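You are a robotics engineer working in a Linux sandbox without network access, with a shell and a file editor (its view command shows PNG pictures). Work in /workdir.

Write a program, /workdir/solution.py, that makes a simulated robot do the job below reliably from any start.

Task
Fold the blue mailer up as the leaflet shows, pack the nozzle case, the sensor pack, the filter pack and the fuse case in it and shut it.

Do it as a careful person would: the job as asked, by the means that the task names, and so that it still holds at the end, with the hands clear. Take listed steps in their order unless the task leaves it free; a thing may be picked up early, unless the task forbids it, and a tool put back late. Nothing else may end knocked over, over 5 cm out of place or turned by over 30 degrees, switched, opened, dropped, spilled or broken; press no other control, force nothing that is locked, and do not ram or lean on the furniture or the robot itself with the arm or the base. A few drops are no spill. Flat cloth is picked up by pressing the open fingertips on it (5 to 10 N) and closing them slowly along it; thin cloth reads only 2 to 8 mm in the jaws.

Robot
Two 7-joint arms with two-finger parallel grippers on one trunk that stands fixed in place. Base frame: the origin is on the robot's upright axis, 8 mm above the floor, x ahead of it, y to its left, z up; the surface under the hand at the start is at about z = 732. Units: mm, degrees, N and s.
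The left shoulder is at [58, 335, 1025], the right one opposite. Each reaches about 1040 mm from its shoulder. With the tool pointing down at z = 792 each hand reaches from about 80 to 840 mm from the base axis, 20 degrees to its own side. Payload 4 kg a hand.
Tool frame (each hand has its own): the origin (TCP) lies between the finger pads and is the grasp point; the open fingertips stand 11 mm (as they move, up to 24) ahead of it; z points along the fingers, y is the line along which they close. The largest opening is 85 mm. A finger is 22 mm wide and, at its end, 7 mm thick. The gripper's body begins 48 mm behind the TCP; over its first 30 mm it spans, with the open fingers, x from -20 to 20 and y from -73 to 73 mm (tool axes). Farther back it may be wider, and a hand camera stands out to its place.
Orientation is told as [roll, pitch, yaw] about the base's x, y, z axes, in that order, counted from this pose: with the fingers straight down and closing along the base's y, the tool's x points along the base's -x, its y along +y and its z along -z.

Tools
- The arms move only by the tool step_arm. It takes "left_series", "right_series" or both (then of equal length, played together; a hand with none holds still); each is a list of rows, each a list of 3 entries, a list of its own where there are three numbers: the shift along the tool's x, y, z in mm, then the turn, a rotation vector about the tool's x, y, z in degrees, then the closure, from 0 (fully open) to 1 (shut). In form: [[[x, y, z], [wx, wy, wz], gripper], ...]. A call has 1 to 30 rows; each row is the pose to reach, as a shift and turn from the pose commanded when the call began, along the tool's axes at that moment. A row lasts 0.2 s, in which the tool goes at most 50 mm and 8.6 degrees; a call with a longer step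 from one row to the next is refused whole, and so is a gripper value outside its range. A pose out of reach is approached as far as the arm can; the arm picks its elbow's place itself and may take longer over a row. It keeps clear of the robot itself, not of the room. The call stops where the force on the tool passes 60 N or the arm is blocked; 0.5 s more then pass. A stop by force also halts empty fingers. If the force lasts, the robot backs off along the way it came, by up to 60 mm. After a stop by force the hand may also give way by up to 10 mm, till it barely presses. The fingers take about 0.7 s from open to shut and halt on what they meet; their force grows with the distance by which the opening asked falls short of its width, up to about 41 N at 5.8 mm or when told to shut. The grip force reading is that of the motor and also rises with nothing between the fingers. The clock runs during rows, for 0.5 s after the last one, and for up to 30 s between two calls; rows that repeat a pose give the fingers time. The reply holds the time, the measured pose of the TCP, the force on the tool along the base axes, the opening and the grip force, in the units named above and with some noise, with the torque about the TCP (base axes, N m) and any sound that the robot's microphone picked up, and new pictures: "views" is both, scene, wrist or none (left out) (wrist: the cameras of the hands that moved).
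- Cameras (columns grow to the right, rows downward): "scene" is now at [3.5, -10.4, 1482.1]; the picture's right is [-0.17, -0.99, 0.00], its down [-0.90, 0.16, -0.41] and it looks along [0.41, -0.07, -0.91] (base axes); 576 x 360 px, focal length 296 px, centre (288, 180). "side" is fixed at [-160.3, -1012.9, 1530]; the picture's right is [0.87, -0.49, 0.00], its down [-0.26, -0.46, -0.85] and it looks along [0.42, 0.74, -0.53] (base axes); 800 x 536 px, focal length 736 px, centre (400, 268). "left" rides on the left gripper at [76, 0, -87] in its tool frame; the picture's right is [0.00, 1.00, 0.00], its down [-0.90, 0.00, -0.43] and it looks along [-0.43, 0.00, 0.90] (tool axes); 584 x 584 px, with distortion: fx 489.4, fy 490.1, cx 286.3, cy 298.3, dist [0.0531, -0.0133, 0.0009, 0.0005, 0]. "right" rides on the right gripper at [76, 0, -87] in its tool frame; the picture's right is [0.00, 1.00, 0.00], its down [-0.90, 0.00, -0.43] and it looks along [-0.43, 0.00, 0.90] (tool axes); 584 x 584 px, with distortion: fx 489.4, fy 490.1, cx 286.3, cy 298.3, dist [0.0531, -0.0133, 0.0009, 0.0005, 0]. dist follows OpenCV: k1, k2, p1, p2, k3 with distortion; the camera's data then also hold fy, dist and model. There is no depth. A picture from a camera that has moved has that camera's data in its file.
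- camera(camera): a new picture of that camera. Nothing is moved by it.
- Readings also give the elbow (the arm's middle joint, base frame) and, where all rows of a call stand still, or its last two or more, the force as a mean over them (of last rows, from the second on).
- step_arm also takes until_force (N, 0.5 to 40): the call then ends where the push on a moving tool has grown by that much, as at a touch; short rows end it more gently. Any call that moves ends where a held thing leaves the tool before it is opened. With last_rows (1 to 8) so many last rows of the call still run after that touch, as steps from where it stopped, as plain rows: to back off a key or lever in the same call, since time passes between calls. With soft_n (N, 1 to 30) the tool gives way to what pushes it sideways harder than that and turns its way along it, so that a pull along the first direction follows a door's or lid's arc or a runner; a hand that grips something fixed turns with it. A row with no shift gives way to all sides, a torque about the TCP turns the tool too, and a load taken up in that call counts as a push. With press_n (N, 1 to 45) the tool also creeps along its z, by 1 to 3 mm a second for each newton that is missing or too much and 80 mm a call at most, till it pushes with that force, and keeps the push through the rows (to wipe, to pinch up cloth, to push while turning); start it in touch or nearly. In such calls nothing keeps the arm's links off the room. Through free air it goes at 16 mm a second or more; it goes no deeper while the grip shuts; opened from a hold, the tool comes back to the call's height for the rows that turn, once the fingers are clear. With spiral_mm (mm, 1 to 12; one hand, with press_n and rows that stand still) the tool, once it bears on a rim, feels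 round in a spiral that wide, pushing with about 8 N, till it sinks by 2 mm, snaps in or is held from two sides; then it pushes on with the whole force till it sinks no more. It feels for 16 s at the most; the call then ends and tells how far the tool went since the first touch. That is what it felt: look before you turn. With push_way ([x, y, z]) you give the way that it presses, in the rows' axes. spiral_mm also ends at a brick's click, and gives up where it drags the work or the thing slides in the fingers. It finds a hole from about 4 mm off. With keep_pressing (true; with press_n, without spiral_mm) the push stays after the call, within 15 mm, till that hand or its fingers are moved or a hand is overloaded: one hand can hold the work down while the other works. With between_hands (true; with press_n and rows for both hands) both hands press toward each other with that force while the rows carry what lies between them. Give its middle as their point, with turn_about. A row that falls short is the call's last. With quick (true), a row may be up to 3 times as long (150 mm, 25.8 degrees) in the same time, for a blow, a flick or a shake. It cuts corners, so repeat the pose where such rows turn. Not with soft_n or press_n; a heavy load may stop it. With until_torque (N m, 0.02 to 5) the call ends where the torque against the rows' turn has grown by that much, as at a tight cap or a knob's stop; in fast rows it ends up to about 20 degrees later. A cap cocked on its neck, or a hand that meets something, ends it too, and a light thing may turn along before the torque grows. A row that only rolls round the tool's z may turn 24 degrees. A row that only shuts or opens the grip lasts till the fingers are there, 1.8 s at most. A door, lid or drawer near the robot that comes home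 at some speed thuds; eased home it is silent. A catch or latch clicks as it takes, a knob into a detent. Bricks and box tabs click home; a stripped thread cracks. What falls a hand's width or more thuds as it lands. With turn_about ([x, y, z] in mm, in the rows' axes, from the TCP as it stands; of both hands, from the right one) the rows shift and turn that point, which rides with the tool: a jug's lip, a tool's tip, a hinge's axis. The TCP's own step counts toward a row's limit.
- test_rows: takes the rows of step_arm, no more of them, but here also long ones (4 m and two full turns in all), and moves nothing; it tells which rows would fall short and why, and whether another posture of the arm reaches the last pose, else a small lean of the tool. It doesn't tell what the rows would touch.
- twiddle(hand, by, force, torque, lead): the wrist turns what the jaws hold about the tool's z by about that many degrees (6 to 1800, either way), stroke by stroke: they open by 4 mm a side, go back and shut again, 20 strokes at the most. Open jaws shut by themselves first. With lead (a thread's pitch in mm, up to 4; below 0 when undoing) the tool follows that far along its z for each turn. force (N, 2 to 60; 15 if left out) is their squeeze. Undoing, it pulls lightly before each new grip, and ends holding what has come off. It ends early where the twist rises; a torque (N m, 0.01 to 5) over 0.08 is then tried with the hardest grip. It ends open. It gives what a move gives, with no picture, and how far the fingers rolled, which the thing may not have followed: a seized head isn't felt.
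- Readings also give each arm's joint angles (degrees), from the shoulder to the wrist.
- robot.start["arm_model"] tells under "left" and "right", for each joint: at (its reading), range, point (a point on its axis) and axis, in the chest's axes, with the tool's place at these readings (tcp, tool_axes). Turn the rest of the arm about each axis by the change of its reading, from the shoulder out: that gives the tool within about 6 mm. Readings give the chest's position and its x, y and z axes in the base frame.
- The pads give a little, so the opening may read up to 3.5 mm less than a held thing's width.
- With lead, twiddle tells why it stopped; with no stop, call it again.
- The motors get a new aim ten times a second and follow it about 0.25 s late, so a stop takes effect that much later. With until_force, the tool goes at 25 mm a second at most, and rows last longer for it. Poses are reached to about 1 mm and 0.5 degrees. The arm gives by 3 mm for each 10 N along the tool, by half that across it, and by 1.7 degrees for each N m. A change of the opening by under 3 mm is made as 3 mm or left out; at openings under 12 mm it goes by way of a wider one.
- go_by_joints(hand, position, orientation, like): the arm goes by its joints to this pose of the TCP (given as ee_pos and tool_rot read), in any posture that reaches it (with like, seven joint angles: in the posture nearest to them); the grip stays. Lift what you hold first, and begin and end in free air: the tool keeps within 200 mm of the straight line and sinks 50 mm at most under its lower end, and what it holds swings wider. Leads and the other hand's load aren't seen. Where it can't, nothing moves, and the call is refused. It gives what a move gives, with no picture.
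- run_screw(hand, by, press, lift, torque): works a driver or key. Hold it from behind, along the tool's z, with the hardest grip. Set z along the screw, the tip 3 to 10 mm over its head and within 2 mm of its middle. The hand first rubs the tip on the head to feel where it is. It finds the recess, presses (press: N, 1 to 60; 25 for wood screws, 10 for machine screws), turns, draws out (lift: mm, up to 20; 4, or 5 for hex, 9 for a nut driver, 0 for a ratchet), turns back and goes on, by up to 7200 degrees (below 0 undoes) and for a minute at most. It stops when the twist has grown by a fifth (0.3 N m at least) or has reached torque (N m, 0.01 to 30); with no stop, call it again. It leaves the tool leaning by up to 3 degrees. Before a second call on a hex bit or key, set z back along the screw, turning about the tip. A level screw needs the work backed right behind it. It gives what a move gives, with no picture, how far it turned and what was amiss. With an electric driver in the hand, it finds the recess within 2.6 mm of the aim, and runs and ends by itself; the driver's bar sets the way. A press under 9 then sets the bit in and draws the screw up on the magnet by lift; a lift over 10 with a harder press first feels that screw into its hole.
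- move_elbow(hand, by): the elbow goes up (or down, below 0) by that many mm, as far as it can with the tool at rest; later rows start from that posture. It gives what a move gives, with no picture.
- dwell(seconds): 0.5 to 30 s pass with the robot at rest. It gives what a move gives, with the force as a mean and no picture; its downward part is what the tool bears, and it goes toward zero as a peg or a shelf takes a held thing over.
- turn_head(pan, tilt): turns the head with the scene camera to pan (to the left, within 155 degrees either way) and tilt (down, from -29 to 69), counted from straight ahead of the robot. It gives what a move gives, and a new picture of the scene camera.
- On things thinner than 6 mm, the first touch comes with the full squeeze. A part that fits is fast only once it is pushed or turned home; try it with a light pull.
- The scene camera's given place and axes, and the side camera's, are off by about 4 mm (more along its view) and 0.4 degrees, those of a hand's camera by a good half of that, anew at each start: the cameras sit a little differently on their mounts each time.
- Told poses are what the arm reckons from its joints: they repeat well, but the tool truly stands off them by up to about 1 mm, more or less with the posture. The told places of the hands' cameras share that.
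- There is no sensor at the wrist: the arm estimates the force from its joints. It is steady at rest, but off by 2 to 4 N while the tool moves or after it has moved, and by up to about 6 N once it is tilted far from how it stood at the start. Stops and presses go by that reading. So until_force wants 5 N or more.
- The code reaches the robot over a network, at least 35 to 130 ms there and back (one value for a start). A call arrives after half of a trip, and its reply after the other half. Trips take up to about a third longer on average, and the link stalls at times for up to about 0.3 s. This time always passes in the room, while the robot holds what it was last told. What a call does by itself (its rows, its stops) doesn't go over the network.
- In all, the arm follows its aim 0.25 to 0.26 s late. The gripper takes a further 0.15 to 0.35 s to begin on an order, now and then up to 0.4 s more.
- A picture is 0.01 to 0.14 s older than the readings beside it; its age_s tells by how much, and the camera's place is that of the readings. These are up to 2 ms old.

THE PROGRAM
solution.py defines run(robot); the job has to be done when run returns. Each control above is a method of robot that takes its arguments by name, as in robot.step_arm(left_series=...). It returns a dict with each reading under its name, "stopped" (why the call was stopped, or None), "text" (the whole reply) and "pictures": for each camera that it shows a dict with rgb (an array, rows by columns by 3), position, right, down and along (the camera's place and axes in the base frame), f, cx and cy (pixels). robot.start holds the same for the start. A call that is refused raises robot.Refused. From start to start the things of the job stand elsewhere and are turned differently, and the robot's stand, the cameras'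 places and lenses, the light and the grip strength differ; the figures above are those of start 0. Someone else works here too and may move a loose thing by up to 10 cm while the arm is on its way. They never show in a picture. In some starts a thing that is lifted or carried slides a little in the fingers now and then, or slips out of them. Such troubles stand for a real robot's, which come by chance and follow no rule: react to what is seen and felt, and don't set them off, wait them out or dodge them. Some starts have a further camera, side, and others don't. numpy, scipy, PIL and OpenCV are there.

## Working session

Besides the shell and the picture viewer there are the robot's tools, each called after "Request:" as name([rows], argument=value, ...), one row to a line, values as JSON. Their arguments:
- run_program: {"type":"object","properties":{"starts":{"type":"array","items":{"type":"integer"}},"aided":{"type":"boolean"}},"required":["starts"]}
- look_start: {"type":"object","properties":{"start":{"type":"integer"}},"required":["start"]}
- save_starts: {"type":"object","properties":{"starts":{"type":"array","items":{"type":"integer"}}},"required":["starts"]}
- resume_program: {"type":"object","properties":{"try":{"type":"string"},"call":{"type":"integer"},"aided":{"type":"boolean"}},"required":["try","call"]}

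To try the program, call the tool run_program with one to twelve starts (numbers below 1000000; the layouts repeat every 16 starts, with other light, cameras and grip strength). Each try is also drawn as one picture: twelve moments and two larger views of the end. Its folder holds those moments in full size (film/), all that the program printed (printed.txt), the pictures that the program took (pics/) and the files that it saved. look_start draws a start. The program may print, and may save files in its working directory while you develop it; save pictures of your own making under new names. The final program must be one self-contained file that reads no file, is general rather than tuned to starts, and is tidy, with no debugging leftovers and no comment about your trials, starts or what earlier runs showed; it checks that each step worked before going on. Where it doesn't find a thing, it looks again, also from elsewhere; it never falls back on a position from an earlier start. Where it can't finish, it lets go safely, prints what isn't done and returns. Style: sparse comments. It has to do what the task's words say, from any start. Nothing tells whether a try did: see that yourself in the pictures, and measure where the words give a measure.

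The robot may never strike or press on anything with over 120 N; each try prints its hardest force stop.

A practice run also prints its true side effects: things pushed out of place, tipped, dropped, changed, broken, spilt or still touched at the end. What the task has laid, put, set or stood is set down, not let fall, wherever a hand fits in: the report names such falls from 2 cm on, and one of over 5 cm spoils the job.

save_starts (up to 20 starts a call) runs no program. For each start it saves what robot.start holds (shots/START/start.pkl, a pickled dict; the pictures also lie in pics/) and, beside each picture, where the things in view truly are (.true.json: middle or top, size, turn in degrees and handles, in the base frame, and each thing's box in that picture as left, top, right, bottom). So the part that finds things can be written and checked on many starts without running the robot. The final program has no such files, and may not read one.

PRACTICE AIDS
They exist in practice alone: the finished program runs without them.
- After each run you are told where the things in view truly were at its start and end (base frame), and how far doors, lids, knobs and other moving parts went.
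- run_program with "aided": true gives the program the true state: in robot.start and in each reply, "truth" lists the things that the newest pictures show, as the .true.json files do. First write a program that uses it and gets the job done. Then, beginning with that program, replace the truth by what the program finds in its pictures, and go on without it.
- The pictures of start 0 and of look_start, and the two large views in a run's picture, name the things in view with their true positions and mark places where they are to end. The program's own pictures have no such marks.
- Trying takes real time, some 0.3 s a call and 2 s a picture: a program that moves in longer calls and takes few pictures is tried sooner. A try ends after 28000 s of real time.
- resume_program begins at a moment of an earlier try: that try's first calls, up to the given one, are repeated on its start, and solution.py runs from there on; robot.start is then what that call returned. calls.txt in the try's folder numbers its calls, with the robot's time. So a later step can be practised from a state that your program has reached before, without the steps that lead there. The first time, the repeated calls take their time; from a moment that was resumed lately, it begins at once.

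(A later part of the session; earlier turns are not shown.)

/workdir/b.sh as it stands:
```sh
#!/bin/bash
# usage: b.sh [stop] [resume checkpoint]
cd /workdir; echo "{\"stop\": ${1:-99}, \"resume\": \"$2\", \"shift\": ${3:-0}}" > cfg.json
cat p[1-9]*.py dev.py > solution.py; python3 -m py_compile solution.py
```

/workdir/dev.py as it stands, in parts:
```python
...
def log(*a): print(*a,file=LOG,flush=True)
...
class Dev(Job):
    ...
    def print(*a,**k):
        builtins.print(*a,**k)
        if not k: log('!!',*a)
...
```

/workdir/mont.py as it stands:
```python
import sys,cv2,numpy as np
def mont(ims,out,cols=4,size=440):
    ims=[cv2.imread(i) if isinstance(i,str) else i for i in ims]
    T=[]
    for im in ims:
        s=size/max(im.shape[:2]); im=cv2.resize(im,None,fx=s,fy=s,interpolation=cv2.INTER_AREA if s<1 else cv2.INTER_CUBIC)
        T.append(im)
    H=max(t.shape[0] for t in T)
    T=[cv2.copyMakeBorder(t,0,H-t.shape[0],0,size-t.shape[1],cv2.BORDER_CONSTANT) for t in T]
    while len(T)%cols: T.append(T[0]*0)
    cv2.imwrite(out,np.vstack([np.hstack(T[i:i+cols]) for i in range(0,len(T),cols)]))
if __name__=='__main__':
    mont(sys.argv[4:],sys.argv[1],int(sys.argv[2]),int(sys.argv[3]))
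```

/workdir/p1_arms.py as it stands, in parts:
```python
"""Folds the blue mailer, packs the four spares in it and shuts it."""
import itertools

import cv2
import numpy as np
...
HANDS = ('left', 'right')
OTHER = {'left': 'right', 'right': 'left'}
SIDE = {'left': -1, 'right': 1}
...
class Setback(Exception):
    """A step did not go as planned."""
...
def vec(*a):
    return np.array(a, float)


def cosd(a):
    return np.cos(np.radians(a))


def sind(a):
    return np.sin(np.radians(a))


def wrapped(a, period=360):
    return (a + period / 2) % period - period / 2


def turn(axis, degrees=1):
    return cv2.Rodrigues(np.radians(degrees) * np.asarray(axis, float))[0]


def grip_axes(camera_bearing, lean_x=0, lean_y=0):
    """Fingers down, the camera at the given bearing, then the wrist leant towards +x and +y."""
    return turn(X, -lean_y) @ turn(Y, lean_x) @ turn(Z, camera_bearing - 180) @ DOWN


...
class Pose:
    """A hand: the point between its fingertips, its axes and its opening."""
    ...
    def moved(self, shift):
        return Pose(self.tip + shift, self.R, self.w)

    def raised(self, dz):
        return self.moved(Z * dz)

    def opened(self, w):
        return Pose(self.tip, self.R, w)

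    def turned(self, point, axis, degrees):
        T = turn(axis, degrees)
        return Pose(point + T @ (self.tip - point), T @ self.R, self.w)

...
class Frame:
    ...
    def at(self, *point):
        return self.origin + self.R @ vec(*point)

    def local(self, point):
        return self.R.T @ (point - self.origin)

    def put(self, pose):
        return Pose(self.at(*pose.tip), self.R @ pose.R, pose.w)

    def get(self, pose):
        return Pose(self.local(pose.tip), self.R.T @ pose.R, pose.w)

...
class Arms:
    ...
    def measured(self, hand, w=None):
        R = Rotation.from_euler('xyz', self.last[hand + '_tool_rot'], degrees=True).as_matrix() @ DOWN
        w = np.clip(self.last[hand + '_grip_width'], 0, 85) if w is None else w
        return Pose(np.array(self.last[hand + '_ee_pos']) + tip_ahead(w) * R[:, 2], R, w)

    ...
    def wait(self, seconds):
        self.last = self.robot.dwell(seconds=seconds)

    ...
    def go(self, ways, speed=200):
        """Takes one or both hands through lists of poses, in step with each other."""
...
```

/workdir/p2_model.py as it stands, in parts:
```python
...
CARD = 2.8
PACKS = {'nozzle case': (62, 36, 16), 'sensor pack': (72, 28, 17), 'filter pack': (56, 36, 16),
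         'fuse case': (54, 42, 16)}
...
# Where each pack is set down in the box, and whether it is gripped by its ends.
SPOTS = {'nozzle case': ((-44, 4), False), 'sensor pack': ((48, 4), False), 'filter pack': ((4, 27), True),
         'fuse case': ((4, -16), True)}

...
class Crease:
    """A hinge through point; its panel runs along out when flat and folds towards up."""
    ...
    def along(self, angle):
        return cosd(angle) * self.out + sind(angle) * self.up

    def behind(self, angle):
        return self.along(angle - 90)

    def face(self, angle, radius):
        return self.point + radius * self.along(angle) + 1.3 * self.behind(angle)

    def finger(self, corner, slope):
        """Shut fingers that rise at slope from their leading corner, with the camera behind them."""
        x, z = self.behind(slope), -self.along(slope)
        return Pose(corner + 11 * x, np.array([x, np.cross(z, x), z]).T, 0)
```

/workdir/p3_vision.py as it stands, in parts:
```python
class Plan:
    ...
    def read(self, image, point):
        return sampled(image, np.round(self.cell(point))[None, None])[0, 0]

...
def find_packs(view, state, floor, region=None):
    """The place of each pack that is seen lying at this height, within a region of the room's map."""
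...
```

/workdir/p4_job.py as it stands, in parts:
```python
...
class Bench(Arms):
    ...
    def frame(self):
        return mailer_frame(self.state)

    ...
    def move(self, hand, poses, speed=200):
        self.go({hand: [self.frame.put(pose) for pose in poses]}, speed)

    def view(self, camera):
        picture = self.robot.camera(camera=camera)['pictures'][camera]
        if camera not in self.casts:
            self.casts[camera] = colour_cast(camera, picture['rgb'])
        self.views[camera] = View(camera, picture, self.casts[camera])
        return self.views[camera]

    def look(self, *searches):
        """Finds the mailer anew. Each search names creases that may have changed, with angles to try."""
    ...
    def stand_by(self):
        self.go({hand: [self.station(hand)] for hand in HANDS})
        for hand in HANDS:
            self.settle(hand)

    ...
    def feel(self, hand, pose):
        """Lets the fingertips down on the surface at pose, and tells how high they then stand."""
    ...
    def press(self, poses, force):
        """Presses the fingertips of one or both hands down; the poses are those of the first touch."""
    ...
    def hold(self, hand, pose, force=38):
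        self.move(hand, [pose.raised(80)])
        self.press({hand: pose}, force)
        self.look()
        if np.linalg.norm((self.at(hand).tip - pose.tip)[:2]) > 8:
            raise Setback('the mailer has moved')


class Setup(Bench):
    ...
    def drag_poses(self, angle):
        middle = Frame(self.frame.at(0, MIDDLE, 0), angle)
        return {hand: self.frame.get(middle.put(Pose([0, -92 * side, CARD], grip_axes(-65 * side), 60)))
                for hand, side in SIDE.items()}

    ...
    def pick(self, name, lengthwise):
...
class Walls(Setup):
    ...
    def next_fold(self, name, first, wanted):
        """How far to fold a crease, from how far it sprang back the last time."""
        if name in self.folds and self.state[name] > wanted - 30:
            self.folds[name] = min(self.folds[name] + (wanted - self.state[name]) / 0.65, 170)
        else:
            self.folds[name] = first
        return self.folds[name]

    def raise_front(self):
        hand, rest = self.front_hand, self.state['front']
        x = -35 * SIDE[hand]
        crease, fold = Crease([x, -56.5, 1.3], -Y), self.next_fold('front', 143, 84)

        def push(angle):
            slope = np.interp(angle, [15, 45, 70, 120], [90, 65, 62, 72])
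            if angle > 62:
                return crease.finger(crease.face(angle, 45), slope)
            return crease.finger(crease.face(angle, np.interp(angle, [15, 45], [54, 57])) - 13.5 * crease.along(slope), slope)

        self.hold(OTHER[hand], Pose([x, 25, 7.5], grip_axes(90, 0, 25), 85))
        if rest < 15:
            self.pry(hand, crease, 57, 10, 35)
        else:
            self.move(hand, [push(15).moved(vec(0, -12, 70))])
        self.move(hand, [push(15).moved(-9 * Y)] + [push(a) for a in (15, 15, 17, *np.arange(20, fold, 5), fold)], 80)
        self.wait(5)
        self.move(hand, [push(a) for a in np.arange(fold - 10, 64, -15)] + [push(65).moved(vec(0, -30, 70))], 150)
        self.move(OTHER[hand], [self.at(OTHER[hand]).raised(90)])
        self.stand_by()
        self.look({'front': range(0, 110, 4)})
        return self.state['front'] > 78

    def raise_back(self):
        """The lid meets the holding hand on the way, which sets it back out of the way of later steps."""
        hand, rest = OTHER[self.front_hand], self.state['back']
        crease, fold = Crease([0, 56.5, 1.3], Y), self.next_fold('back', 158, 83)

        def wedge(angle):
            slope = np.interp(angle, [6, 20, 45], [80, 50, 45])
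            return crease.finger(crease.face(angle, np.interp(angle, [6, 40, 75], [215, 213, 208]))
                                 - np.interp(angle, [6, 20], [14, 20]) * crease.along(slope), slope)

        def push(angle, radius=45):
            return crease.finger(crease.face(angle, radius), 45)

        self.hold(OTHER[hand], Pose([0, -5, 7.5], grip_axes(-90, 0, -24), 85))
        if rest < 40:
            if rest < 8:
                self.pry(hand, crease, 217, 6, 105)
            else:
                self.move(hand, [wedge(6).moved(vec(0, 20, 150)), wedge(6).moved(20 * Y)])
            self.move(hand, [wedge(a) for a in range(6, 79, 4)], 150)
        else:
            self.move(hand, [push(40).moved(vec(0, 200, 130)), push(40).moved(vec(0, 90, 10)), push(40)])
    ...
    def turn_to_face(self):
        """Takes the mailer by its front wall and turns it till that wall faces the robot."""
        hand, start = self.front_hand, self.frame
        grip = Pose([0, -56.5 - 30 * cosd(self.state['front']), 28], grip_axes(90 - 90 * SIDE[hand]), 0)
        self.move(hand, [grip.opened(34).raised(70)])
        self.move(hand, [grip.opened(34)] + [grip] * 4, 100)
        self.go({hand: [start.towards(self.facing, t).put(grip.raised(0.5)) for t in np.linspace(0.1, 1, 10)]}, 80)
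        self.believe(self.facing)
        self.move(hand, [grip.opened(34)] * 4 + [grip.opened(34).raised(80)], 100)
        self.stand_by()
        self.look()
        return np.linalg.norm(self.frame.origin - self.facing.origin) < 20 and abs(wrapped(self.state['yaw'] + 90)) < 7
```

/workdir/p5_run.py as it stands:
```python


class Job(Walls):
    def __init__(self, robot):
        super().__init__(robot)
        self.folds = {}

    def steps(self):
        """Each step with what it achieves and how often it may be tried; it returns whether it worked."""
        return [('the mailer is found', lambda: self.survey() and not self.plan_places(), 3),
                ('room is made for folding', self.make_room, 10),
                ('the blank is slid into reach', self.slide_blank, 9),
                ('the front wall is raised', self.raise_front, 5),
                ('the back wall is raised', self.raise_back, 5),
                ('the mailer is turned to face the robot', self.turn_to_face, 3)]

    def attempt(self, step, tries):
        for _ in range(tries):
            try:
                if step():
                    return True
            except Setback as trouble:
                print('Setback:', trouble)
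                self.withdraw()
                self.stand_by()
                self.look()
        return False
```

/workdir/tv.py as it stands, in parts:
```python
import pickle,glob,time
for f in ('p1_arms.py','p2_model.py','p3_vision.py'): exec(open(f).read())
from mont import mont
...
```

```bash
cd /workdir && python3 - <<'E'
s=open('p4_job.py').read()
s=s.replace("grip_axes(-65 * side), 60)","grip_axes(-70 * side), 85)")
s=s.replace("self.next_fold('front', 143, 84)","self.next_fold('front', 149, 85)")
s=s.replace("""        def push(angle, radius=45):
            return crease.finger(crease.face(angle, radius), 45)""","""        def push(angle):
            return crease.finger(crease.face(angle, 52), 45)""").replace("self.next_fold('back', 158, 83)","self.next_fold('back', 163, 84)")
s=s.replace("Pose([0, -5, 7.5], grip_axes(-90, 0, -24), 85)","Pose([0, -7, 7.5], grip_axes(-90, 0, -26), 85)")
s=s.replace("grip = Pose([0, -56.5 - 30 * cosd(self.state['front']), 28]","grip = Pose([0, -56.5, 28]")
s=s.replace("[grip.opened(34)] + [grip] * 4, 100)","[grip.opened(w) for w in (34, 24, 18, 14, 10, 6, 0, 0, 0)], 100)")
open('p4_job.py','w').write(s)
s=open('p2_model.py').read()
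s=s.replace("((-44, 4), False)","((-41, 4), False)").replace("((48, 4), False)","((42, 4), False)").replace("((4, 27), True)","((4, 26), True)").replace("((4, -16), True)","((4, -17), True)")
open('p2_model.py','w').write(s)
E
mv p5_run.py p9_run.py
cat > p5_sides.py <<'E'


def across_side(side, pad, lean, w, forward=10):
    """Jaws astride a side wall; pad is the inner fingertip's distance from the middle and its height."""
    R = turn(Y, side * lean) @ grip_axes(90, 0, -forward)
    tip = vec(side * pad[0], 0, pad[1] + 11 * sind(forward))
    return Pose(tip + vec(side * cosd(lean), 0, -sind(lean)) * w / 2, R, w)


def rolling(side, angle, radius, outer_pad, lean=0, rise=0):
    """The inner finger on a side's inner wall, which points along angle (270 is straight down)."""
    hinge = vec(np.interp(angle, [165, 270], [96, 91.4]), np.interp(angle, [165, 270], [60, 59]) + rise)
    pad = hinge + radius * vec(cosd(angle), sind(angle)) + 1.3 * vec(sind(angle), -cosd(angle))
    return across_side(side, pad, lean, (outer_pad - pad[0]) / cosd(lean))


class Sides(Walls):
    """Turns the ears in and rolls the side walls over them."""

    def fold_ear(self, hand, wall):
        side, back = SIDE[hand], wall == 'back'
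        end = 1 if back else -1
        crease = Crease([95 * side, end * (56.5 + 16 * cosd(self.state[wall])), 14], X * side, -Y * end)

        def push(angle):
            R = grip_axes(90 - 90 * side, side * back * np.interp(angle, [60, 120], [45, 0]),
                          np.interp(angle, [20, 80, 140, 165], [0, -15, -15, -22] if back else [0, 0, 0, 8]))
            return Pose(crease.point + 40 * crease.along(angle) + 13.8 * crease.behind(angle), R, 0)

        beside = push(-25).moved(45 * side * X)
        self.move(hand, [beside.raised(100), beside, push(-25)])
        self.move(hand, [push(a) for a in range(-15, 166, 15)], 150)
        self.wait(3)
        self.move(hand, [push(a) for a in range(150, 69, -15)]
                  + [push(60).moved(20 * side * X), push(60).moved(vec(50 * side, 0, 100))], 150)
        self.state[f'{hand} {wall} ear'] = 92

    def fold_ears(self, hand):
        side = SIDE[hand]
        self.hold(OTHER[hand], Pose([-25 * side, -5, 7.5], grip_axes(90 + 90 * side, -25 * side), 0))
        for wall in ('front', 'back'):
            self.fold_ear(hand, wall)
        self.move(OTHER[hand], [self.at(OTHER[hand]).raised(100)])
        self.stand_by()
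        self.look()
        return True

    def hold_ears(self, hand):
        """Pinches both ears of one end and wipes them down, which sets the long walls upright."""
        pinch = Pose([95 * SIDE[hand], 0, 15], grip_axes(-90), 0)
        wide = pinch.opened(40)
        self.move(hand, [wide.raised(100), wide] + [pinch.opened(w) for w in (20, 10, 0, 0, 0)])
        self.press({hand: pinch.raised(-5)}, 35)
        self.look()

    def hold_side(self, hand):
        pinch = Pose([95 * SIDE[hand], 0, 36], grip_axes(90), 0)
        self.move(hand, [pinch.opened(30).raised(70), pinch.opened(30)] + [pinch] * 4 + [pinch.raised(z) for z in (-3, -6, -9)])
        self.look()

    def lift_side(self, hand):
        """Lifts the side's far end, which also breaks in its top crease, then pushes it up and over."""
        side = SIDE[hand]
        foot, top = Crease([98 * side, 0, 1.3], X * side), Crease([96 * side, 0, 59], X * side)

        def end(x, z, slope=90):
            return foot.finger(vec(x * side, 0, z), slope)

        def wedge(angle):
            stops = [1, 5, 12, 22, 35]
            return foot.finger(foot.face(angle, np.interp(angle, stops, [116, 108, 94, 88, 86])),
                               np.interp(angle, stops, [85, 70, 52, 50, 45]))

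        def over(angle):
            return top.finger(top.face(angle, np.interp(angle, [95, 165], [30, 34])), np.interp(angle, [100, 165], [45, 90]))

        self.move(hand, [end(225, 70)])
        floor = self.feel(hand, end(225, 0))
        way = ([(217.5, -1.5), (213.5, -1.5)] + [(210.5, z) for z in (-1.5, -1.5, -1, 0, 1, 2, 3.5, 6, 9, 14)]
               + [(209.5, 20), (207.5, 30), (203, 40), (196, 49), (186, 56, 88)] + [(174, 58, 85)] * 5)
        self.move(hand, [end(*stop).raised(floor) for stop in way], 70)
        self.move(hand, [end(200, 40), end(218, 15), end(224, 3)], 150)
        self.move(hand, [wedge(a).raised(floor + 1.5) for a in (1, 5, 12, 17, 22)], 100)
        self.move(hand, [wedge(a) for a in (28, 35, 42, 48)], 100)
        self.move(hand, [wedge(a) for a in (56, 64, 72, 80, 88)], 100)
        self.move(hand, [over(a) for a in range(95, 166, 10)], 100)

    def roll_side(self, hand):
        """Rolls the inner wall down against the outer one, pinches the two and seats the tabs."""
        side = SIDE[hand]
        self.move(hand, [across_side(side, (63, 67), 0, 0)], 100)
        way = [(168, 35, 116)] * 2 + [(180, 41, 112, 8), (195, 42, 104, 8), (210, 44, 101, 4)]
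        self.move(hand, [rolling(side, *stop) for stop in way], 50)
        way = [(225, 46, 102), (240, 48, 104, -5), (250, 49, 106, -9)] + [(258, 49, 105.5, -9, 2)] * 3
        pinch = rolling(side, 270, 49, 105.5, -9, 4)
        self.move(hand, [rolling(side, *stop) for stop in way] + [pinch.opened(12.5)] * 4 + [pinch.opened(7)] * 4, 25)
        strip = across_side(side, (93, 61), 0, 0, 0)
        self.move(hand, [pinch.opened(30)] * 5 + [pinch.opened(30).raised(60), strip.raised(18), strip.raised(5)], 100)
        self.move(hand, [strip.raised(-7)], 25)
        self.move(hand, [strip.raised(60)])

    def fold_side(self, hand):
        other, clicks = OTHER[hand], self.clicks
        first = self.state[other + ' outer'] < 80
        if first:
            self.hold_ears(other)
        else:
            self.hold_side(other)
        self.lift_side(hand)
        if first:
            self.go({other: [self.aim[other].raised(self.measured(other, 0).tip[2] - self.aim[other].tip[2] + 1.5)]}, 25)
        self.roll_side(hand)
        free = self.frame.get(self.measured(other, 0)).opened(30)
        self.move(other, [free] * 5 + [free.raised(90)], 100)
        self.state.update({hand + ' outer': 90, hand + ' top': 82, hand + ' inner': 98, 'front': 89, 'back': 89})
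        self.stand_by()
        self.look({hand + ' outer': range(0, 91, 15), hand + ' top': (0, 30, 60, 82), hand + ' inner': (0, 30, 60, 98)})
        return self.clicks > clicks and self.state[hand + ' outer'] > 84
E
cat > p6_lid.py <<'E'


LID = Crease([0, 56.5, 58.5], Z, -Y)
LID_DEPTH = 109.3


def lid_grip(side, lid, height, w=0, flap=0):
    """Jaws astride the lid, this far up from its crease, and turned with the flap about the flap's crease."""
    pose = Pose(LID.point + 45 * side * X + height * LID.along(lid), turn(X, lid) @ grip_axes(90 - 90 * side), w)
    return pose.turned(LID.point + LID_DEPTH * LID.along(lid), X, flap)


def wing_push(side, lid, angle):
    crease = Crease(LID.point + 87 * side * X + 64 * LID.along(lid), X * side, LID.along(lid + 90))
    R = turn(X, lid) @ grip_axes(90, side * np.interp(angle, [0, 90], [25, 15]), -np.interp(angle, [0, 90, 150], [3, 8, 12]))
    return Pose(crease.point + np.interp(angle, [0, 60], [32, 36]) * crease.along(angle)
                + np.interp(angle, [0, 45, 90], [12.5, 10, 7]) * crease.behind(angle), R, 0)


def flap_push(lid, flap):
    angle = lid + flap
    root = LID.point + LID_DEPTH * LID.along(lid) + 1.5 * LID.behind(angle)
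    lean = np.interp(angle, [90, 175], [0, 20])
    R = grip_axes(90, 0, -lean)
    if angle <= 90 + lean:
        return Pose(root + 44 * LID.along(angle) + 11 * R[:, 0], R, 0)
    return Pose(root + 22 * LID.along(angle) - 11 * R[:, 0], R, 0)


class Lid(Sides):
    """Bends the wings and the flap, fills the box and shuts it."""

    def bend_wing(self, hand):
        side, other, lid = SIDE[hand], OTHER[hand], -12
        grip, start = lid_grip(-side, lid, 98), wing_push(side, lid, -25)
        to_edge = 160 * (LID.along(self.state['lid'] + self.state['back'] - 90) - LID.along(lid))
        astride, half = grip.moved(to_edge).opened(55), grip.moved(to_edge / 2)
        above = astride.moved(85 * LID.along(lid))
        self.move(hand, [start.moved(vec(90 * side, 25, 100))])
        self.move(other, [above, astride, half.opened(30), grip.opened(10), grip, grip, grip])
        self.move(hand, [start.moved(50 * side * X), start])
        self.move(hand, [wing_push(side, lid, a) for a in range(-15, 151, 15)], 120)
        self.wait(2)
        self.move(hand, [wing_push(side, lid, a) for a in range(135, 44, -15)] + [wing_push(side, lid, 45).moved(vec(70 * side, 0, 100))])
        self.move(other, [grip.opened(20)] * 3 + [half.opened(55), above])
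        self.state[hand + ' wing'] = 88
        self.stand_by()
        self.look({hand + ' wing': range(0, 111, 5)})
        return self.state[hand + ' wing'] > 80

    def hold_box(self):
        R = grip_axes(180, -25)
        self.hold('left', Pose(vec(-99.5, -5, 60) + 4 * R[:, 0], R, 60), 35)

    def bend_flap(self):
        lid = -27
        astride = lid_grip(1, -12, 124, 40).moved(150 * (LID.along(self.state['lid'] + self.state['back'] - 90) - LID.along(-12)))
        self.hold_box()
        self.move('right', [astride.raised(60), astride] + [lid_grip(1, lid, 124, w, 8) for w in (15, 0, 0, 0, 0)])
        self.move('right', [lid_grip(1, lid, 124, 0, flap) for flap in range(12, 97, 6)])
        self.wait(2)
        self.move('right', [lid_grip(1, lid, *stop) for stop in ((124, 10, 80), (124, 20, 60), (124, 40, 45), (185, 40, 45))])
        self.move('left', [self.at('left').opened(85).raised(20), self.at('left').opened(85).raised(80)])
        self.state['flap'] = 50
        self.stand_by()
        self.look({'flap': range(0, 91, 6), 'lid': range(-40, 1, 5)})
        return self.state['flap'] > 38

    def put_in(self, name):
        spot, lengthwise = SPOTS[name]
        hand, grip = self.pick(name, lengthwise)
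        down = Pose([*spot, CARD + 6.3], grip_axes(-90), grip.w)
        beside = Pose([200 * SIDE[hand], -20, 30], down.R, grip.w)
        over = Pose([spot[0], min(spot[1], 4), 78], down.R, grip.w)
        lane = [beside, beside.raised(48), Pose([spot[0], -20, 78], down.R, grip.w), over]
        self.go({hand: [grip.raised(24)] + [self.frame.put(pose) for pose in lane]})
        self.look()
        held = find_packs(self.views[hand], self.state, self.aim[hand].tip[2] - 6).get(name)
        if held is None:
            raise Setback(f'the {name} is not in the fingers')
        print('held', name, (self.frame.local(held.origin) - self.at(hand).tip).round(1), wrapped(held.yaw - self.state['yaw'], 90))
        self.move(hand, [over.raised(-40), down.raised(22), down.raised(8)], 100)
        self.move(hand, [down], 25)
        free = grip.w + 8
        self.move(hand, [down.opened(free)] * 4 + [down.opened(free).raised(22), over.opened(free)], 100)
        if name == 'sensor pack':
            middle = Pose([4, 4, 9], down.R, 0)
            self.move(hand, [middle.raised(70)] * 3 + [middle])
            self.move(hand, [middle.opened(w) for w in (20, 30, 38, 46, 52, 58, 58, 58, 58, 45, 45)] + [middle.opened(45).raised(70)])
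        self.move(hand, [Pose([0, -20, 110], down.R, 85)])
        inside = find_packs(self.view(hand), self.state, self.state['z'] + CARD)
        print({n: self.frame.local(p.origin).round() for n, p in inside.items()})
        self.move(hand, [Pose([160 * SIDE[hand], -40, 200], down.R, 85)])
        self.stand_by()
        self.look()
        return name in inside

    def shut(self):
        self.hold_box()
        start = flap_push(-27, 45)
        self.move('right', [start.moved(vec(0, 25, 40)), start.moved(25 * Y)])
        way = [(-27, 45), (-20, 55), (-10, 65), (0, 75), (10, 81), (20, 88), (30, 97), (40, 105), (50, 112), (58, 117),
               (64, 117), (70, 113), (75, 105)]
        for stop in way:
            self.move('right', [flap_push(*stop)], 80)
        clear, top = self.at('right').moved(-20 * Y), Pose([0, -35, 60], grip_axes(90), 0)
        self.move('right', [clear, clear.raised(50), top.raised(45)])
        for z in (20, 10, 3, -3, -8):
            self.move('right', [top.raised(z)], 40)
        self.move('right', [top.raised(100)])
        self.move('left', [self.at('left').opened(85).raised(20), self.at('left').opened(85).raised(80)])
        self.state.update(lid=90, flap=90)
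        self.stand_by()
        self.look({'lid': range(-30, 91, 4)})
        return self.state['lid'] > 87
E
python3 - <<'E'
s=open('/workdir/p9_run.py').read()
s=s.replace("class Job(Walls)","class Job(Lid)")
s=s.replace("self.turn_to_face, 3)]","""self.turn_to_face, 3),
                *((f'the {hand} ears are turned in', partial(self.fold_ears, hand), 3) for hand in HANDS),
                *((f'the {hand} side is locked', partial(self.fold_side, hand), 1) for hand in HANDS),
                *((f'the {hand} wing is bent', partial(self.bend_wing, hand), 1) for hand in HANDS),
                ('the flap is bent', self.bend_flap, 1),
                *((f'the {name} is packed', partial(self.put_in, name), 3) for name in PACKS),
                ('the lid is shut', self.shut, 1)]""")
open('/workdir/p9_run.py','w').write(s)
s=open('/workdir/p1_arms.py').read()
s=s.replace("import itertools\n","import itertools\nfrom functools import partial\n")
open('/workdir/p1_arms.py','w').write(s)
E
./b.sh
```

```text
(no output)
```

Request:
run_program(starts=[1,13], aided=true)

```text
start 1: the program ran to its end; ended at 378 s after 228 calls; force stops 0; side effects: none; picture: runs/055_start1/film.png
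truly, at the start (base frame, mm): blue mailer middle [376.0, -106.0, 743.0], turned -56.0 degrees; nozzle case middle [346.0, 289.0, 749.0], turned -134.0 degrees; blue mailer inside top [380.0, -104.0, 744.0], turned -56.0 degrees; sensor pack middle [596.0, 182.0, 750.0], turned -180.0 degrees; filter pack middle [285.0, -460.0, 749.0], turned 57.0 degrees; fuse case middle [288.0, -335.0, 749.0], turned 86.0 degrees; blue mailer right inner wall middle [483.0, -264.0, 743.0], turned to 0.0 degrees (shut 90.0, open 0.0); blue mailer tuck flap middle [582.0, 33.0, 743.0], turned to -0.0 degrees (shut 90.0, open 0.0); blue mailer right wall top middle [465.0, -238.0, 743.0], turned to 0.0 degrees (shut 90.0, open 0.0); blue mailer left lid wing middle [457.0, 78.0, 743.0], turned to 0.0 degrees (shut 90.0, open 0.0); blue mailer lid middle [516.0, -12.0, 743.0], turned to -0.0 degrees (shut 90.0, open 0.0); blue mailer right outer wall middle [447.0, -211.0, 743.0], turned to -0.0 degrees (shut 90.0, open 0.0); blue mailer right front ear middle [374.0, -252.0, 743.0], turned to -0.0 degrees (shut 90.0, open 0.0); blue mailer left back ear middle [379.0, 40.0, 743.0], turned to 0.0 degrees (shut 90.0, open 0.0); blue mailer right back ear middle [513.0, -158.0, 743.0], turned to 0.0 degrees (shut 90.0, open 0.0); blue mailer back wall middle [447.0, -58.0, 743.0], turned to -0.0 degrees (shut 90.0, open 0.0)
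truly, at the end (base frame, mm): blue mailer middle [436.0, 1.0, 743.0], turned -89.0 degrees; nozzle case middle [346.0, 289.0, 749.0], turned -134.0 degrees; blue mailer inside top [440.0, 1.0, 744.0], turned -89.0 degrees; sensor pack middle [640.0, 278.0, 750.0], turned -179.0 degrees; filter pack middle [285.0, -460.0, 749.0], turned 57.0 degrees; fuse case middle [288.0, -335.0, 749.0], turned 86.0 degrees; blue mailer left lid wing middle [538.0, 110.0, 840.0], turned to 0.1 degrees (shut 90.0, open 0.0); blue mailer right lid wing middle [540.0, -106.0, 840.0], turned to 0.1 degrees (shut 90.0, open 0.0); blue mailer left inner wall middle [434.0, 184.0, 765.0], turned to -0.3 degrees (shut 90.0, open 0.0); blue mailer left front ear middle [399.0, 103.0, 772.0], turned to 72.0 degrees (shut 90.0, open 0.0); blue mailer right front ear middle [402.0, -95.0, 772.0], turned to 88.4 degrees (shut 90.0, open 0.0); blue mailer left back ear middle [511.0, 116.0, 768.0], turned to -40.6 degrees (shut 90.0, open 0.0); blue mailer right back ear middle [513.0, -112.0, 768.0], turned to -40.6 degrees (shut 90.0, open 0.0); blue mailer left wall top middle [434.0, 159.0, 745.0], turned to 38.7 degrees (shut 90.0, open 0.0); blue mailer lid middle [538.0, 2.0, 839.0], turned to -35.9 degrees (shut 90.0, open 0.0); blue mailer right wall top middle [437.0, -158.0, 744.0], turned to 0.0 degrees (shut 90.0, open 0.0)
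truly, parts that move: blue mailer right inner wall turns from 90 (shut) to 0 (open) degrees: 0 at the start, 0 to 0 on the way, -0 at the end; blue mailer tuck flap turns from 90 (shut) to 0 (open) degrees: -0 at the start, -0 to 6 on the way, 1.1 at the end; blue mailer right wall top turns from 90 (shut) to 0 (open) degrees: 0 at the start, 0 to 0 on the way, 0 at the end; blue mailer left lid wing turns from 90 (shut) to 0 (open) degrees: 0 at the start, 0 to 0.1 on the way, 0.1 at the end; blue mailer lid turns from 90 (shut) to 0 (open) degrees: -0 at the start, -69.2 to 23.1 on the way, -35.9 at the end; blue mailer right outer wall turns from 90 (shut) to 0 (open) degrees: -0 at the start, -0 to 1 on the way, 0.8 at the end; blue mailer right front ear turns from 90 (shut) to 0 (open) degrees: -0 at the start, -23.6 to 161.3 on the way, 88.4 at the end; blue mailer left back ear turns from 90 (shut) to 0 (open) degrees: 0 at the start, -75.4 to 0.2 on the way, -40.6 at the end
Setback: stopped in row 2 (left hand): the held thing left the tool; the commanded pose is now the measured one
Setback: stopped in row 2 (left hand): the held thing left the tool; the commanded pose is now the measured one
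Setback: stopped in row 2 (left hand): the held thing left the tool; the commanded pose is now the measured one
Setback: stopped in row 2 (left hand): the held thing left the tool; the commanded pose is now the measured one
Setback: stopped in row 2 (left hand): the held thing left the tool; the commanded pose is now the measured one
FAILED the left side is locked
tries 0:1@29 1:2@40 2:6@101 3:1@123 4:1@146 5:1@155 6:1@176 7:1@197 8:1@229

start 13: the program ran to its end; ended at 346 s after 202 calls; force stops 0; side effects: none; picture: runs/055_start13/film.png
truly, at the start (base frame, mm): blue mailer middle [507.0, 91.0, 738.0], turned -179.0 degrees; nozzle case middle [687.0, 251.0, 745.0], turned -117.0 degrees; blue mailer inside top [507.0, 87.0, 740.0], turned -179.0 degrees; sensor pack middle [491.0, 280.0, 745.0], turned -47.0 degrees; filter pack middle [645.0, -293.0, 745.0], turned -80.0 degrees; fuse case middle [362.0, -270.0, 745.0], turned 20.0 degrees; blue mailer tuck flap middle [512.0, -157.0, 738.0], turned to -0.0 degrees (shut 90.0, open 0.0); blue mailer lid middle [510.0, -77.0, 738.0], turned to -0.0 degrees (shut 90.0, open 0.0); blue mailer right lid wing middle [402.0, -80.0, 738.0], turned to 0.0 degrees (shut 90.0, open 0.0); blue mailer left lid wing middle [618.0, -76.0, 738.0], turned to 0.0 degrees (shut 90.0, open 0.0); blue mailer front wall middle [505.0, 176.0, 738.0], turned to 0.0 degrees (shut 90.0, open 0.0); blue mailer back wall middle [508.0, 6.0, 738.0], turned to -0.0 degrees (shut 90.0, open 0.0); blue mailer right front ear middle [385.0, 173.0, 738.0], turned to -0.0 degrees (shut 90.0, open 0.0); blue mailer right back ear middle [389.0, 5.0, 738.0], turned to 0.0 degrees (shut 90.0, open 0.0);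 blue mailer left front ear middle [625.0, 178.0, 738.0], turned to -0.0 degrees (shut 90.0, open 0.0); blue mailer left back ear middle [628.0, 10.0, 738.0], turned to 0.0 degrees (shut 90.0, open 0.0)
truly, at the end (base frame, mm): blue mailer middle [438.0, 0.0, 738.0], turned -90.0 degrees; nozzle case middle [687.0, 251.0, 745.0], turned -117.0 degrees; blue mailer inside top [442.0, 0.0, 740.0], turned -90.0 degrees; sensor pack middle [498.0, 319.0, 745.0], turned -47.0 degrees; filter pack middle [645.0, -293.0, 745.0], turned -80.0 degrees; fuse case middle [348.0, -292.0, 745.0], turned 21.0 degrees; blue mailer right lid wing middle [540.0, -108.0, 835.0], turned to 0.0 degrees (shut 90.0, open 0.0); blue mailer left lid wing middle [541.0, 107.0, 835.0], turned to 0.1 degrees (shut 90.0, open 0.0); blue mailer left inner wall middle [439.0, 182.0, 761.0], turned to -0.3 degrees (shut 90.0, open 0.0); blue mailer left front ear middle [404.0, 95.0, 768.0], turned to 89.3 degrees (shut 90.0, open 0.0); blue mailer right front ear middle [403.0, -95.0, 768.0], turned to 90.6 degrees (shut 90.0, open 0.0); blue mailer right back ear middle [514.0, -114.0, 763.0], turned to -40.6 degrees (shut 90.0, open 0.0); blue mailer left back ear middle [515.0, 113.0, 763.0], turned to -40.6 degrees (shut 90.0, open 0.0); blue mailer left wall top middle [439.0, 158.0, 741.0], turned to 39.6 degrees (shut 90.0, open 0.0); blue mailer right wall top middle [438.0, -159.0, 738.0], turned to -0.0 degrees (shut 90.0, open 0.0); blue mailer right inner wall middle [437.0, -190.0, 738.0], turned to -0.0 degrees (shut 90.0, open 0.0)
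truly, parts that move: blue mailer tuck flap turns from 90 (shut) to 0 (open) degrees: -0 at the start, -0 to 6.5 on the way, 1 at the end; blue mailer lid turns from 90 (shut) to 0 (open) degrees: -0 at the start, -68.8 to 23.9 on the way, -35.9 at the end; blue mailer right lid wing turns from 90 (shut) to 0 (open) degrees: 0 at the start, 0 to 0.1 on the way, 0 at the end; blue mailer left lid wing turns from 90 (shut) to 0 (open) degrees: 0 at the start, 0 to 0.1 on the way, 0.1 at the end; blue mailer front wall turns from 90 (shut) to 0 (open) degrees: 0 at the start, 0 to 144.1 on the way, 91.8 at the end; blue mailer back wall turns from 90 (shut) to 0 (open) degrees: -0 at the start, -0 to 160.1 on the way, 82.4 at the end; blue mailer right front ear turns from 90 (shut) to 0 (open) degrees: -0 at the start, -21.5 to 160.9 on the way, 90.6 at the end; blue mailer right back ear turns from 90 (shut) to 0 (open) degrees: 0 at the start, -75.3 to 0.1 on the way, -40.6 at the end
Setback: stopped in row 2 (left hand): the held thing left the tool; the commanded pose is now the measured one
Setback: stopped in row 2 (right hand): the held thing left the tool; the commanded pose is now the measured one
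FAILED the left side is locked
tries 0:1@29 1:3@50 2:3@75 3:1@97 4:1@120 5:1@129 6:1@150 7:1@171 8:1@203
```

```bash
cd /workdir; sed -i 's/o.append(.%s:%d.%(f.f_code.co_name,f.f_lineno))/o.append("%s:%d"%(f.f_code.co_name,f.f_lineno-f.f_code.co_firstlineno))/; s/return .<..join(o\[:2\])/return o[0]/' dev.py; cat > lg.sh <<'E'
#!/bin/bash
# lg.sh run from to : log lines of calls from..to
awk -v a=$2 -v b=$3 '/^[0-9]+ t/{n=$1} n>=a&&n<=b' /workdir/runs/$1/log.txt | grep -v joints | sed 's/<[a-z_]*:[0-9]*//' | cut -c1-${4:-200}
E
chmod +x lg.sh; ./lg.sh 055_start13 52 58;  ./lg.sh 055_start13 110 148; ./lg.sh 055_start13 172 203
```

```text
52 t84 press:592 |l -1.2,-37.9,7.0 w85.0 F-1,-2,0 |r 1.2,148.0,7.2 w84.8 F-1,-1,0 M-2,-0 y-0 
53 t85 press:596 |l -1.9,-37.9,2.7 w85.0 F1,-3,10 |r 0.5,148.0,2.6 w85.0 F1,0,11 M-2,-0 y-0 
54 t86 press:596 |l -1.9,-37.9,2.6 w85.0 F2,-3,14 |r 0.4,147.9,2.5 w85.0 F2,1,14 M-2,-0 y-0 
55 t89 slide_blank:687 |l 44.6,-39.9,1.7 w85.0 F-7,-4,9 |r 47.0,147.0,1.9 w85.0 F-5,2,9 M36,-1 y-0 
    >> 56 stopped in row 2 (left hand): the held thing left the tool; the commanded pose is now the measured one
56 t90 slide_blank:688 |l 49.7,-39.7,31.6 w85.0 F-1,-0,-2 |r 52.9,146.3,31.0 w84.8 F-0,-2,-1 M38,-1 y-0 
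!! Setback: stopped in row 2 (left hand): the held thing left the tool; the commanded pose is now the measured one
57 t93 withdraw:575 |l 50.1,-39.6,122.1 w85.0 F-1,-0,-2 M38,-1 y-0 
58 t95 withdraw:575 |r 52.9,146.3,121.2 w84.8 F-1,-2,-0 M38,-1 y-0 
110 t172 raise_back:849 |r 0.8,94.3,182.9 w0.0 F0,1,0 M-1,0 y0 back=65 front=84 Lfe=-8 lid=23 Rfe=-8 flap=4
111 t174 raise_back:852 |r 0.0,77.2,49.0 w0.0 F-1,5,12 M-1,0 y0 back=78 front=84 lid=10 flap=1
112 t178 raise_back:853 |r -0.4,24.6,25.7 w0.0 F5,25,39 M-1,0 y0 back=147 front=84 Lbe=-26 lid=-52 Rbe=-26 Rfe=-8
113 t183 wait |l 0.2,-6.2,6.8 w85.0 F5,-7,35 |r -0.5,21.4,20.0 w0.0 F3,17,28 M-1,0 y0 back=160 front=84 Lbe=-75 lid=-69 Rbe=-75 flap=1
114 t187 raise_back:855 |r -0.0,256.5,170.1 w0.0 F-0,-1,-1 M-1,0 y0 back=87 front=84 Lbe=-40 Lfe=-8 lid=-36 Rbe=-40 Rfe=-8 flap=1
115 t188 raise_back:857 |l 0.5,-6.6,91.1 w85.0 F-1,-1,-2 M-1,0 y0 back=87 front=84 Lbe=-40 Lfe=-8 lid=-36 Rbe=-40 Rfe=-8 flap=1
116 t190 stand_by:563 |l 8.9,-105.3,230.2 w85.0 F-1,-0,-1 |r 11.2,214.8,230.4 w85.0 F-1,1,-1 M-1,0 y0 back=87 front=84 Lbe=-40 Lfe=-8 lid=-36 Rbe=-40 Rfe=-8 flap=1
  LOOK 119 463.3,59.1,736.5 180.6 err -0.7,0.1,0.1 0.4 mis 0.012,0.039,0.061 front=86/84 back=87/87 lid=-35/-36 flap=0/1 Lfe=0/-8 Lbe=0/-40 Rfe=0/-8 Rbe=0/-40 0.3s
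== CHECKPOINT 5 call 120: the mailer is turned to face the robot
121 t194 turn_to_face:866 |l 0.2,-55.9,98.1 w33.5 F-1,-1,1 M-1,0 y0 back=87 front=84 Lfe=-8 lid=-36 Rfe=-8 flap=1
122 t198 turn_to_face:867 |l -0.1,-56.9,28.2 w2.7 F-1,-1,0 M-1,0 y0 back=85 front=90 Lfe=-8 lid=-36 Rbe=-40 Rfe=-8 flap=1
123 t203 turn_to_face:868 |l 80.5,58.4,28.0 w2.7 F-2,-3,1 M24,59 y89 back=84 front=90 Lfe=-8 lid=-36 Rbe=-40 Rfe=-8
124 t205 turn_to_face:870 |l 0.6,-56.6,108.9 w34.0 F-2,2,-1 M0,0 y0 back=84 front=84 Lfe=-8 lid=-36 Rbe=-40 Rfe=-8
125 t206 stand_by:563 |l -159.9,-10.3,230.2 w85.0 F-1,1,-2 |r 159.5,-9.3,229.7 w85.0 F-2,1,2 M0,0 y0 Lbe=-40 Lfe=-8 lid=-36 Rbe=-40 Rfe=-8
  LOOK 128 439.6,0.6,736.5 -89.8 err 0.6,0.4,0.1 -0.2 mis 0.027,0.026,0.027 front=86/84 back=83/84 lid=-35/-36 flap=0/1 Lfe=0/-8 Lbe=0/-40 Rfe=0/-8 Rbe=0/-40 0.5s
== CHECKPOINT 6 call 129: the left ears are turned in
130 t210 hold:604 |r 24.2,-5.2,86.8 w0.0 F-1,1,2 M1,0 y-0 back=84 front=84 lid=-36 Rbe=-40 Rfe=-8 flap=1
131 t211 press:592 |r 24.2,-4.4,11.5 w0.0 F-0,1,1 M1,0 y-0 back=84 front=84 lid=-36 Rbe=-40 Rfe=-8
132 t212 press:596 |r 24.7,-4.4,7.1 w0.0 F3,-4,25 M-0,0 y-0 back=84 front=84 lid=-36 Rbe=-40 Rfe=-8
133 t213 press:596 |r 24.7,-4.4,7.0 w0.0 F6,-7,38 M-0,0 y-0 back=84 front=84 lid=-36 Rbe=-40 Rfe=-8
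  LOOK 136 439.6,0.6,736.5 -89.8 err -0.4,1.4,0.1 -0.2 mis 0.022,0.023,0.018 front=86/84 back=83/84 lid=-35/-36 Lfe=0/-8 Lbe=0/-40 Rfe=0/-8 Rbe=0/-40 0.5s
137 t216 fold_ear:904 |l -124.9,-87.5,14.2 w0.0 F-1,1,-1 M-0,1 y-0 back=84 front=84 Lfe=-8 Rbe=-40 Rfe=-8
138 t220 fold_ear:905 |l -60.6,-33.7,14.1 w0.0 F-1,3,0 M-0,1 y-0 back=84 front=77 Lbe=-40 Lfe=160 Rbe=-40 Rfe=-8
139 t224 wait |l -60.5,-34.2,13.4 w0.0 F-1,3,-0 |r 24.5,-4.2,7.0 w0.0 F6,-7,38 M-0,1 y-0 back=84 front=77 Lbe=-40 Lfe=161 Rbe=-40 Rfe=-8
140 t226 fold_ear:907 |l -177.1,-30.6,114.3 w0.0 F-1,1,-1 M-0,1 y-0 back=84 front=76 Lfe=93 lid=-36 Rbe=-40 Rfe=-8
141 t229 fold_ear:904 |l -125.7,87.4,13.1 w0.0 F-3,-0,-1 M-0,1 y-0 back=83 front=76 Lbe=-56 Rbe=-40 Rfe=-8
142 t234 fold_ear:905 |l -59.9,34.3,13.2 w0.0 F-2,-0,-1 M-0,1 y-0 back=83 front=78 Lbe=-41 Lfe=93 Rbe=-40 Rfe=-8
143 t237 wait |l -60.2,34.3,13.4 w0.0 F-2,0,-1 |r 24.3,-4.0,7.0 w0.0 F5,-6,38 M-0,1 y-0 back=83 front=78 Lbe=-41 Lfe=93 Rbe=-40 Rfe=-8
144 t241 fold_ear:907 |l -176.8,29.8,114.0 w0.0 F-3,-0,-1 M-0,1 y-0 back=83 front=80 lid=-36 Rbe=-40 Rfe=-8
145 t242 fold_ears:916 |r 24.5,-5.3,90.2 w0.0 F-0,1,-1 M-0,1 y-0 back=83 front=80 Lbe=-41 lid=-36 Rbe=-40 Rfe=-8
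146 t244 stand_by:563 |l -160.4,-8.6,229.9 w85.0 F-1,1,-0 |r 159.2,-10.1,230.2 w85.0 F-3,1,-0 M-0,1 y-0 Lbe=-41 Lfe=74 Rbe=-40 Rfe=-8
  LOOK 149 439.7,0.9,736.5 -89.8 err -0.1,1.3,0.1 -0.2 mis 0.027,0.009,0.023 front=82/80 back=82/83 lid=-35/-36 Lfe=91/74 Lbe=92/-41 Rfe=0/-8 Rbe=0/-40 0.5s
== CHECKPOINT 7 call 150: the right ears are turned in
173 t296 hold_ears:925 |r 95.3,-0.2,15.3 w3.2 F-1,1,1 M-1,1 y-0 back=83 front=79 lid=-36 Rbe=-41 Rfe=89
174 t296 press:592 |r 95.3,-0.2,15.3 w3.2 F-2,1,1 M-1,1 y-0 back=83 front=79 lid=-36 Rbe=-41 Rfe=89
175 t298 press:596 |r 95.2,0.7,3.4 w3.2 F-1,3,11 M0,-0 y-0 back=83 front=92 lid=-36 Rbe=-41 Rfe=90
176 t298 press:596 |r 95.1,0.7,3.4 w3.2 F2,1,24 M0,-0 y-0 back=83 front=92 lid=-36 Rbe=-41 Rfe=90
177 t299 press:596 |r 95.0,0.8,2.9 w3.2 F4,-1,33 M0,-0 y-0 back=83 front=92 lid=-36 Rbe=-41 Rfe=90
  LOOK 180 438.7,0.2,736.5 -90.3 err 0.2,1.3,0.1 0.3 mis 0.017,0.009,0.049 front=95/92 back=82/83 lid=-35/-36 Lfe=89/74 Lbe=92/-41 Rfe=91/90 Rbe=92/-41 0.2s
181 t301 lift_side:950 |l -236.3,-0.6,70.1 w0.0 F-0,1,-0 M0,1 y0 back=83 front=92 Rbe=-41 Rfe=90
182 t302 feel:582 |l -235.5,-0.9,6.3 w0.0 F-1,2,-0 M0,1 y0 back=83 front=92 Rbe=-41 Rfe=90
183 t303 feel:584 |l -236.1,-0.8,-0.1 w0.0 F-1,1,9 M0,1 y0 back=83 front=92 Rbe=-41 Rfe=90
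184 t308 lift_side:954 |l -185.6,0.3,57.5 w0.0 F-4,1,0 M0,1 y0 back=83 Lfe=74 Li=13 Lt=61 Rbe=-41 Rfe=90
185 t309 lift_side:955 |l -235.0,-0.7,3.5 w0.0 F-0,1,-0 M0,1 y0 back=83 front=92 Li=1 Lt=29 Rbe=-41 Rfe=90
186 t312 lift_side:956 |l -188.7,-0.4,27.8 w0.0 F-4,1,-2 M0,1 y0 back=83 Lfe=74 Li=6 Lo=1 Lt=48 Rbe=-41 Rfe=90
187 t314 lift_side:957 |l -163.8,-0.7,57.0 w0.0 F-5,0,-2 M0,1 y0 back=83 Lfe=74 Li=10 Lo=1 Lt=80 Rbe=-41 Rfe=90 Ro=1
188 t315 lift_side:958 |l -109.1,-0.5,79.3 w0.0 F-3,1,-1 M0,1 y0 Lfe=74 Lt=40 Rbe=-41 Rfe=90
189 t317 lift_side:959 |l -73.6,0.2,69.4 w0.0 F0,2,0 M0,1 y0 back=83 Lbe=-41 Lfe=74 Rbe=-41 Rfe=90
190 t319 fold_side:984 |r 94.5,2.2,4.0 w2.7 F-1,1,2 M0,0 y0 TILT1 front=92 Lbe=-41 Lfe=74 Rbe=-41 Rfe=91
191 t323 roll_side:964 |l -62.5,-0.2,69.4 w0.0 F-0,3,-1 M0,0 y0 TILT1 back=83 front=92 Lfe=74 Rbe=-41 Rfe=91
192 t326 roll_side:966 |l -78.4,-1.0,39.0 w45.6 F-0,1,-1 M0,-1 y0 TILT1 front=92 Lbe=-41 Lfe=88 Lt=40 Rbe=-41 Rfe=91
193 t330 roll_side:969 |l -97.8,-0.4,17.3 w7.3 F1,1,0 M0,-1 y0 Lbe=-41 Lfe=89 Lt=40 Rbe=-41 Rfe=91
194 t333 roll_side:971 |l -92.7,-0.7,66.9 w0.0 F-0,2,0 M0,-1 y0 TILT1 Lbe=-41 Lfe=89 Lt=40 Rbe=-41 Rfe=91
195 t334 roll_side:972 |l -92.7,-0.7,54.1 w0.0 F-1,1,1 M0,-1 y0 Lbe=-41 Lfe=89 Lt=40 Rbe=-41 Rfe=91
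196 t335 roll_side:973 |l -93.2,-0.6,121.2 w0.0 F-1,0,-2 M0,-1 y0 back=82 front=92 Lfe=89 Rbe=-41 Rfe=91
197 t338 fold_side:987 |r 94.0,2.6,94.0 w30.0 F-1,1,0 M0,-1 y0 back=82 Lbe=-41 Lfe=89 lid=-36 Rbe=-41 Rfe=91
199 t346 stand_by:563 |l -159.4,-11.7,230.1 w85.0 F-1,1,-2 |r 159.9,-8.4,230.0 w84.8 F-1,2,1 M0,-1 y0 Lbe=-41 Lfe=89 Lt=40 Rbe=-41 Rfe=91
  LOOK 202 437.4,0.0,736.5 -90.1 err 0.0,0.6,0.1 0.1 mis 0.023,0.010,0.011 front=87/92 back=82/82 lid=-35/-36 Lo=-1/0 Lt=37/40 Li=8/-0 Lfe=90/89 Lbe=92/-41 Rfe=91/91 Rbe=92/-41 0.8s
!! FAILED the left side is locked
!! tries 0:1@29 1:3@50 2:3@75 3:1@97 4:1@120 5:1@129 6:1@150 7:1@171 8:1@203
```

```bash
cd /workdir && ls runs/055_start13/pics | grep png | tail -16 | tr '\n' ' '; cat runs/055_start13/calls.txt | sed -n 168,171p; python3 mont.py v/m1.png 3 584 $(ls runs/055_start13/pics/*.png | tail -9 | head -6)
```

```text
161_right.png 174_scene.png 175_left.png 176_right.png 182_scene.png 183_left.png 184_right.png 197_scene.png 198_left.png 199_right.png 208_scene.png 209_left.png 210_right.png 232_scene.png 233_left.png 234_right.png 168 282.8 s camera
169 282.9 s camera
170 282.9 s camera
171 284.5 s dwell
```

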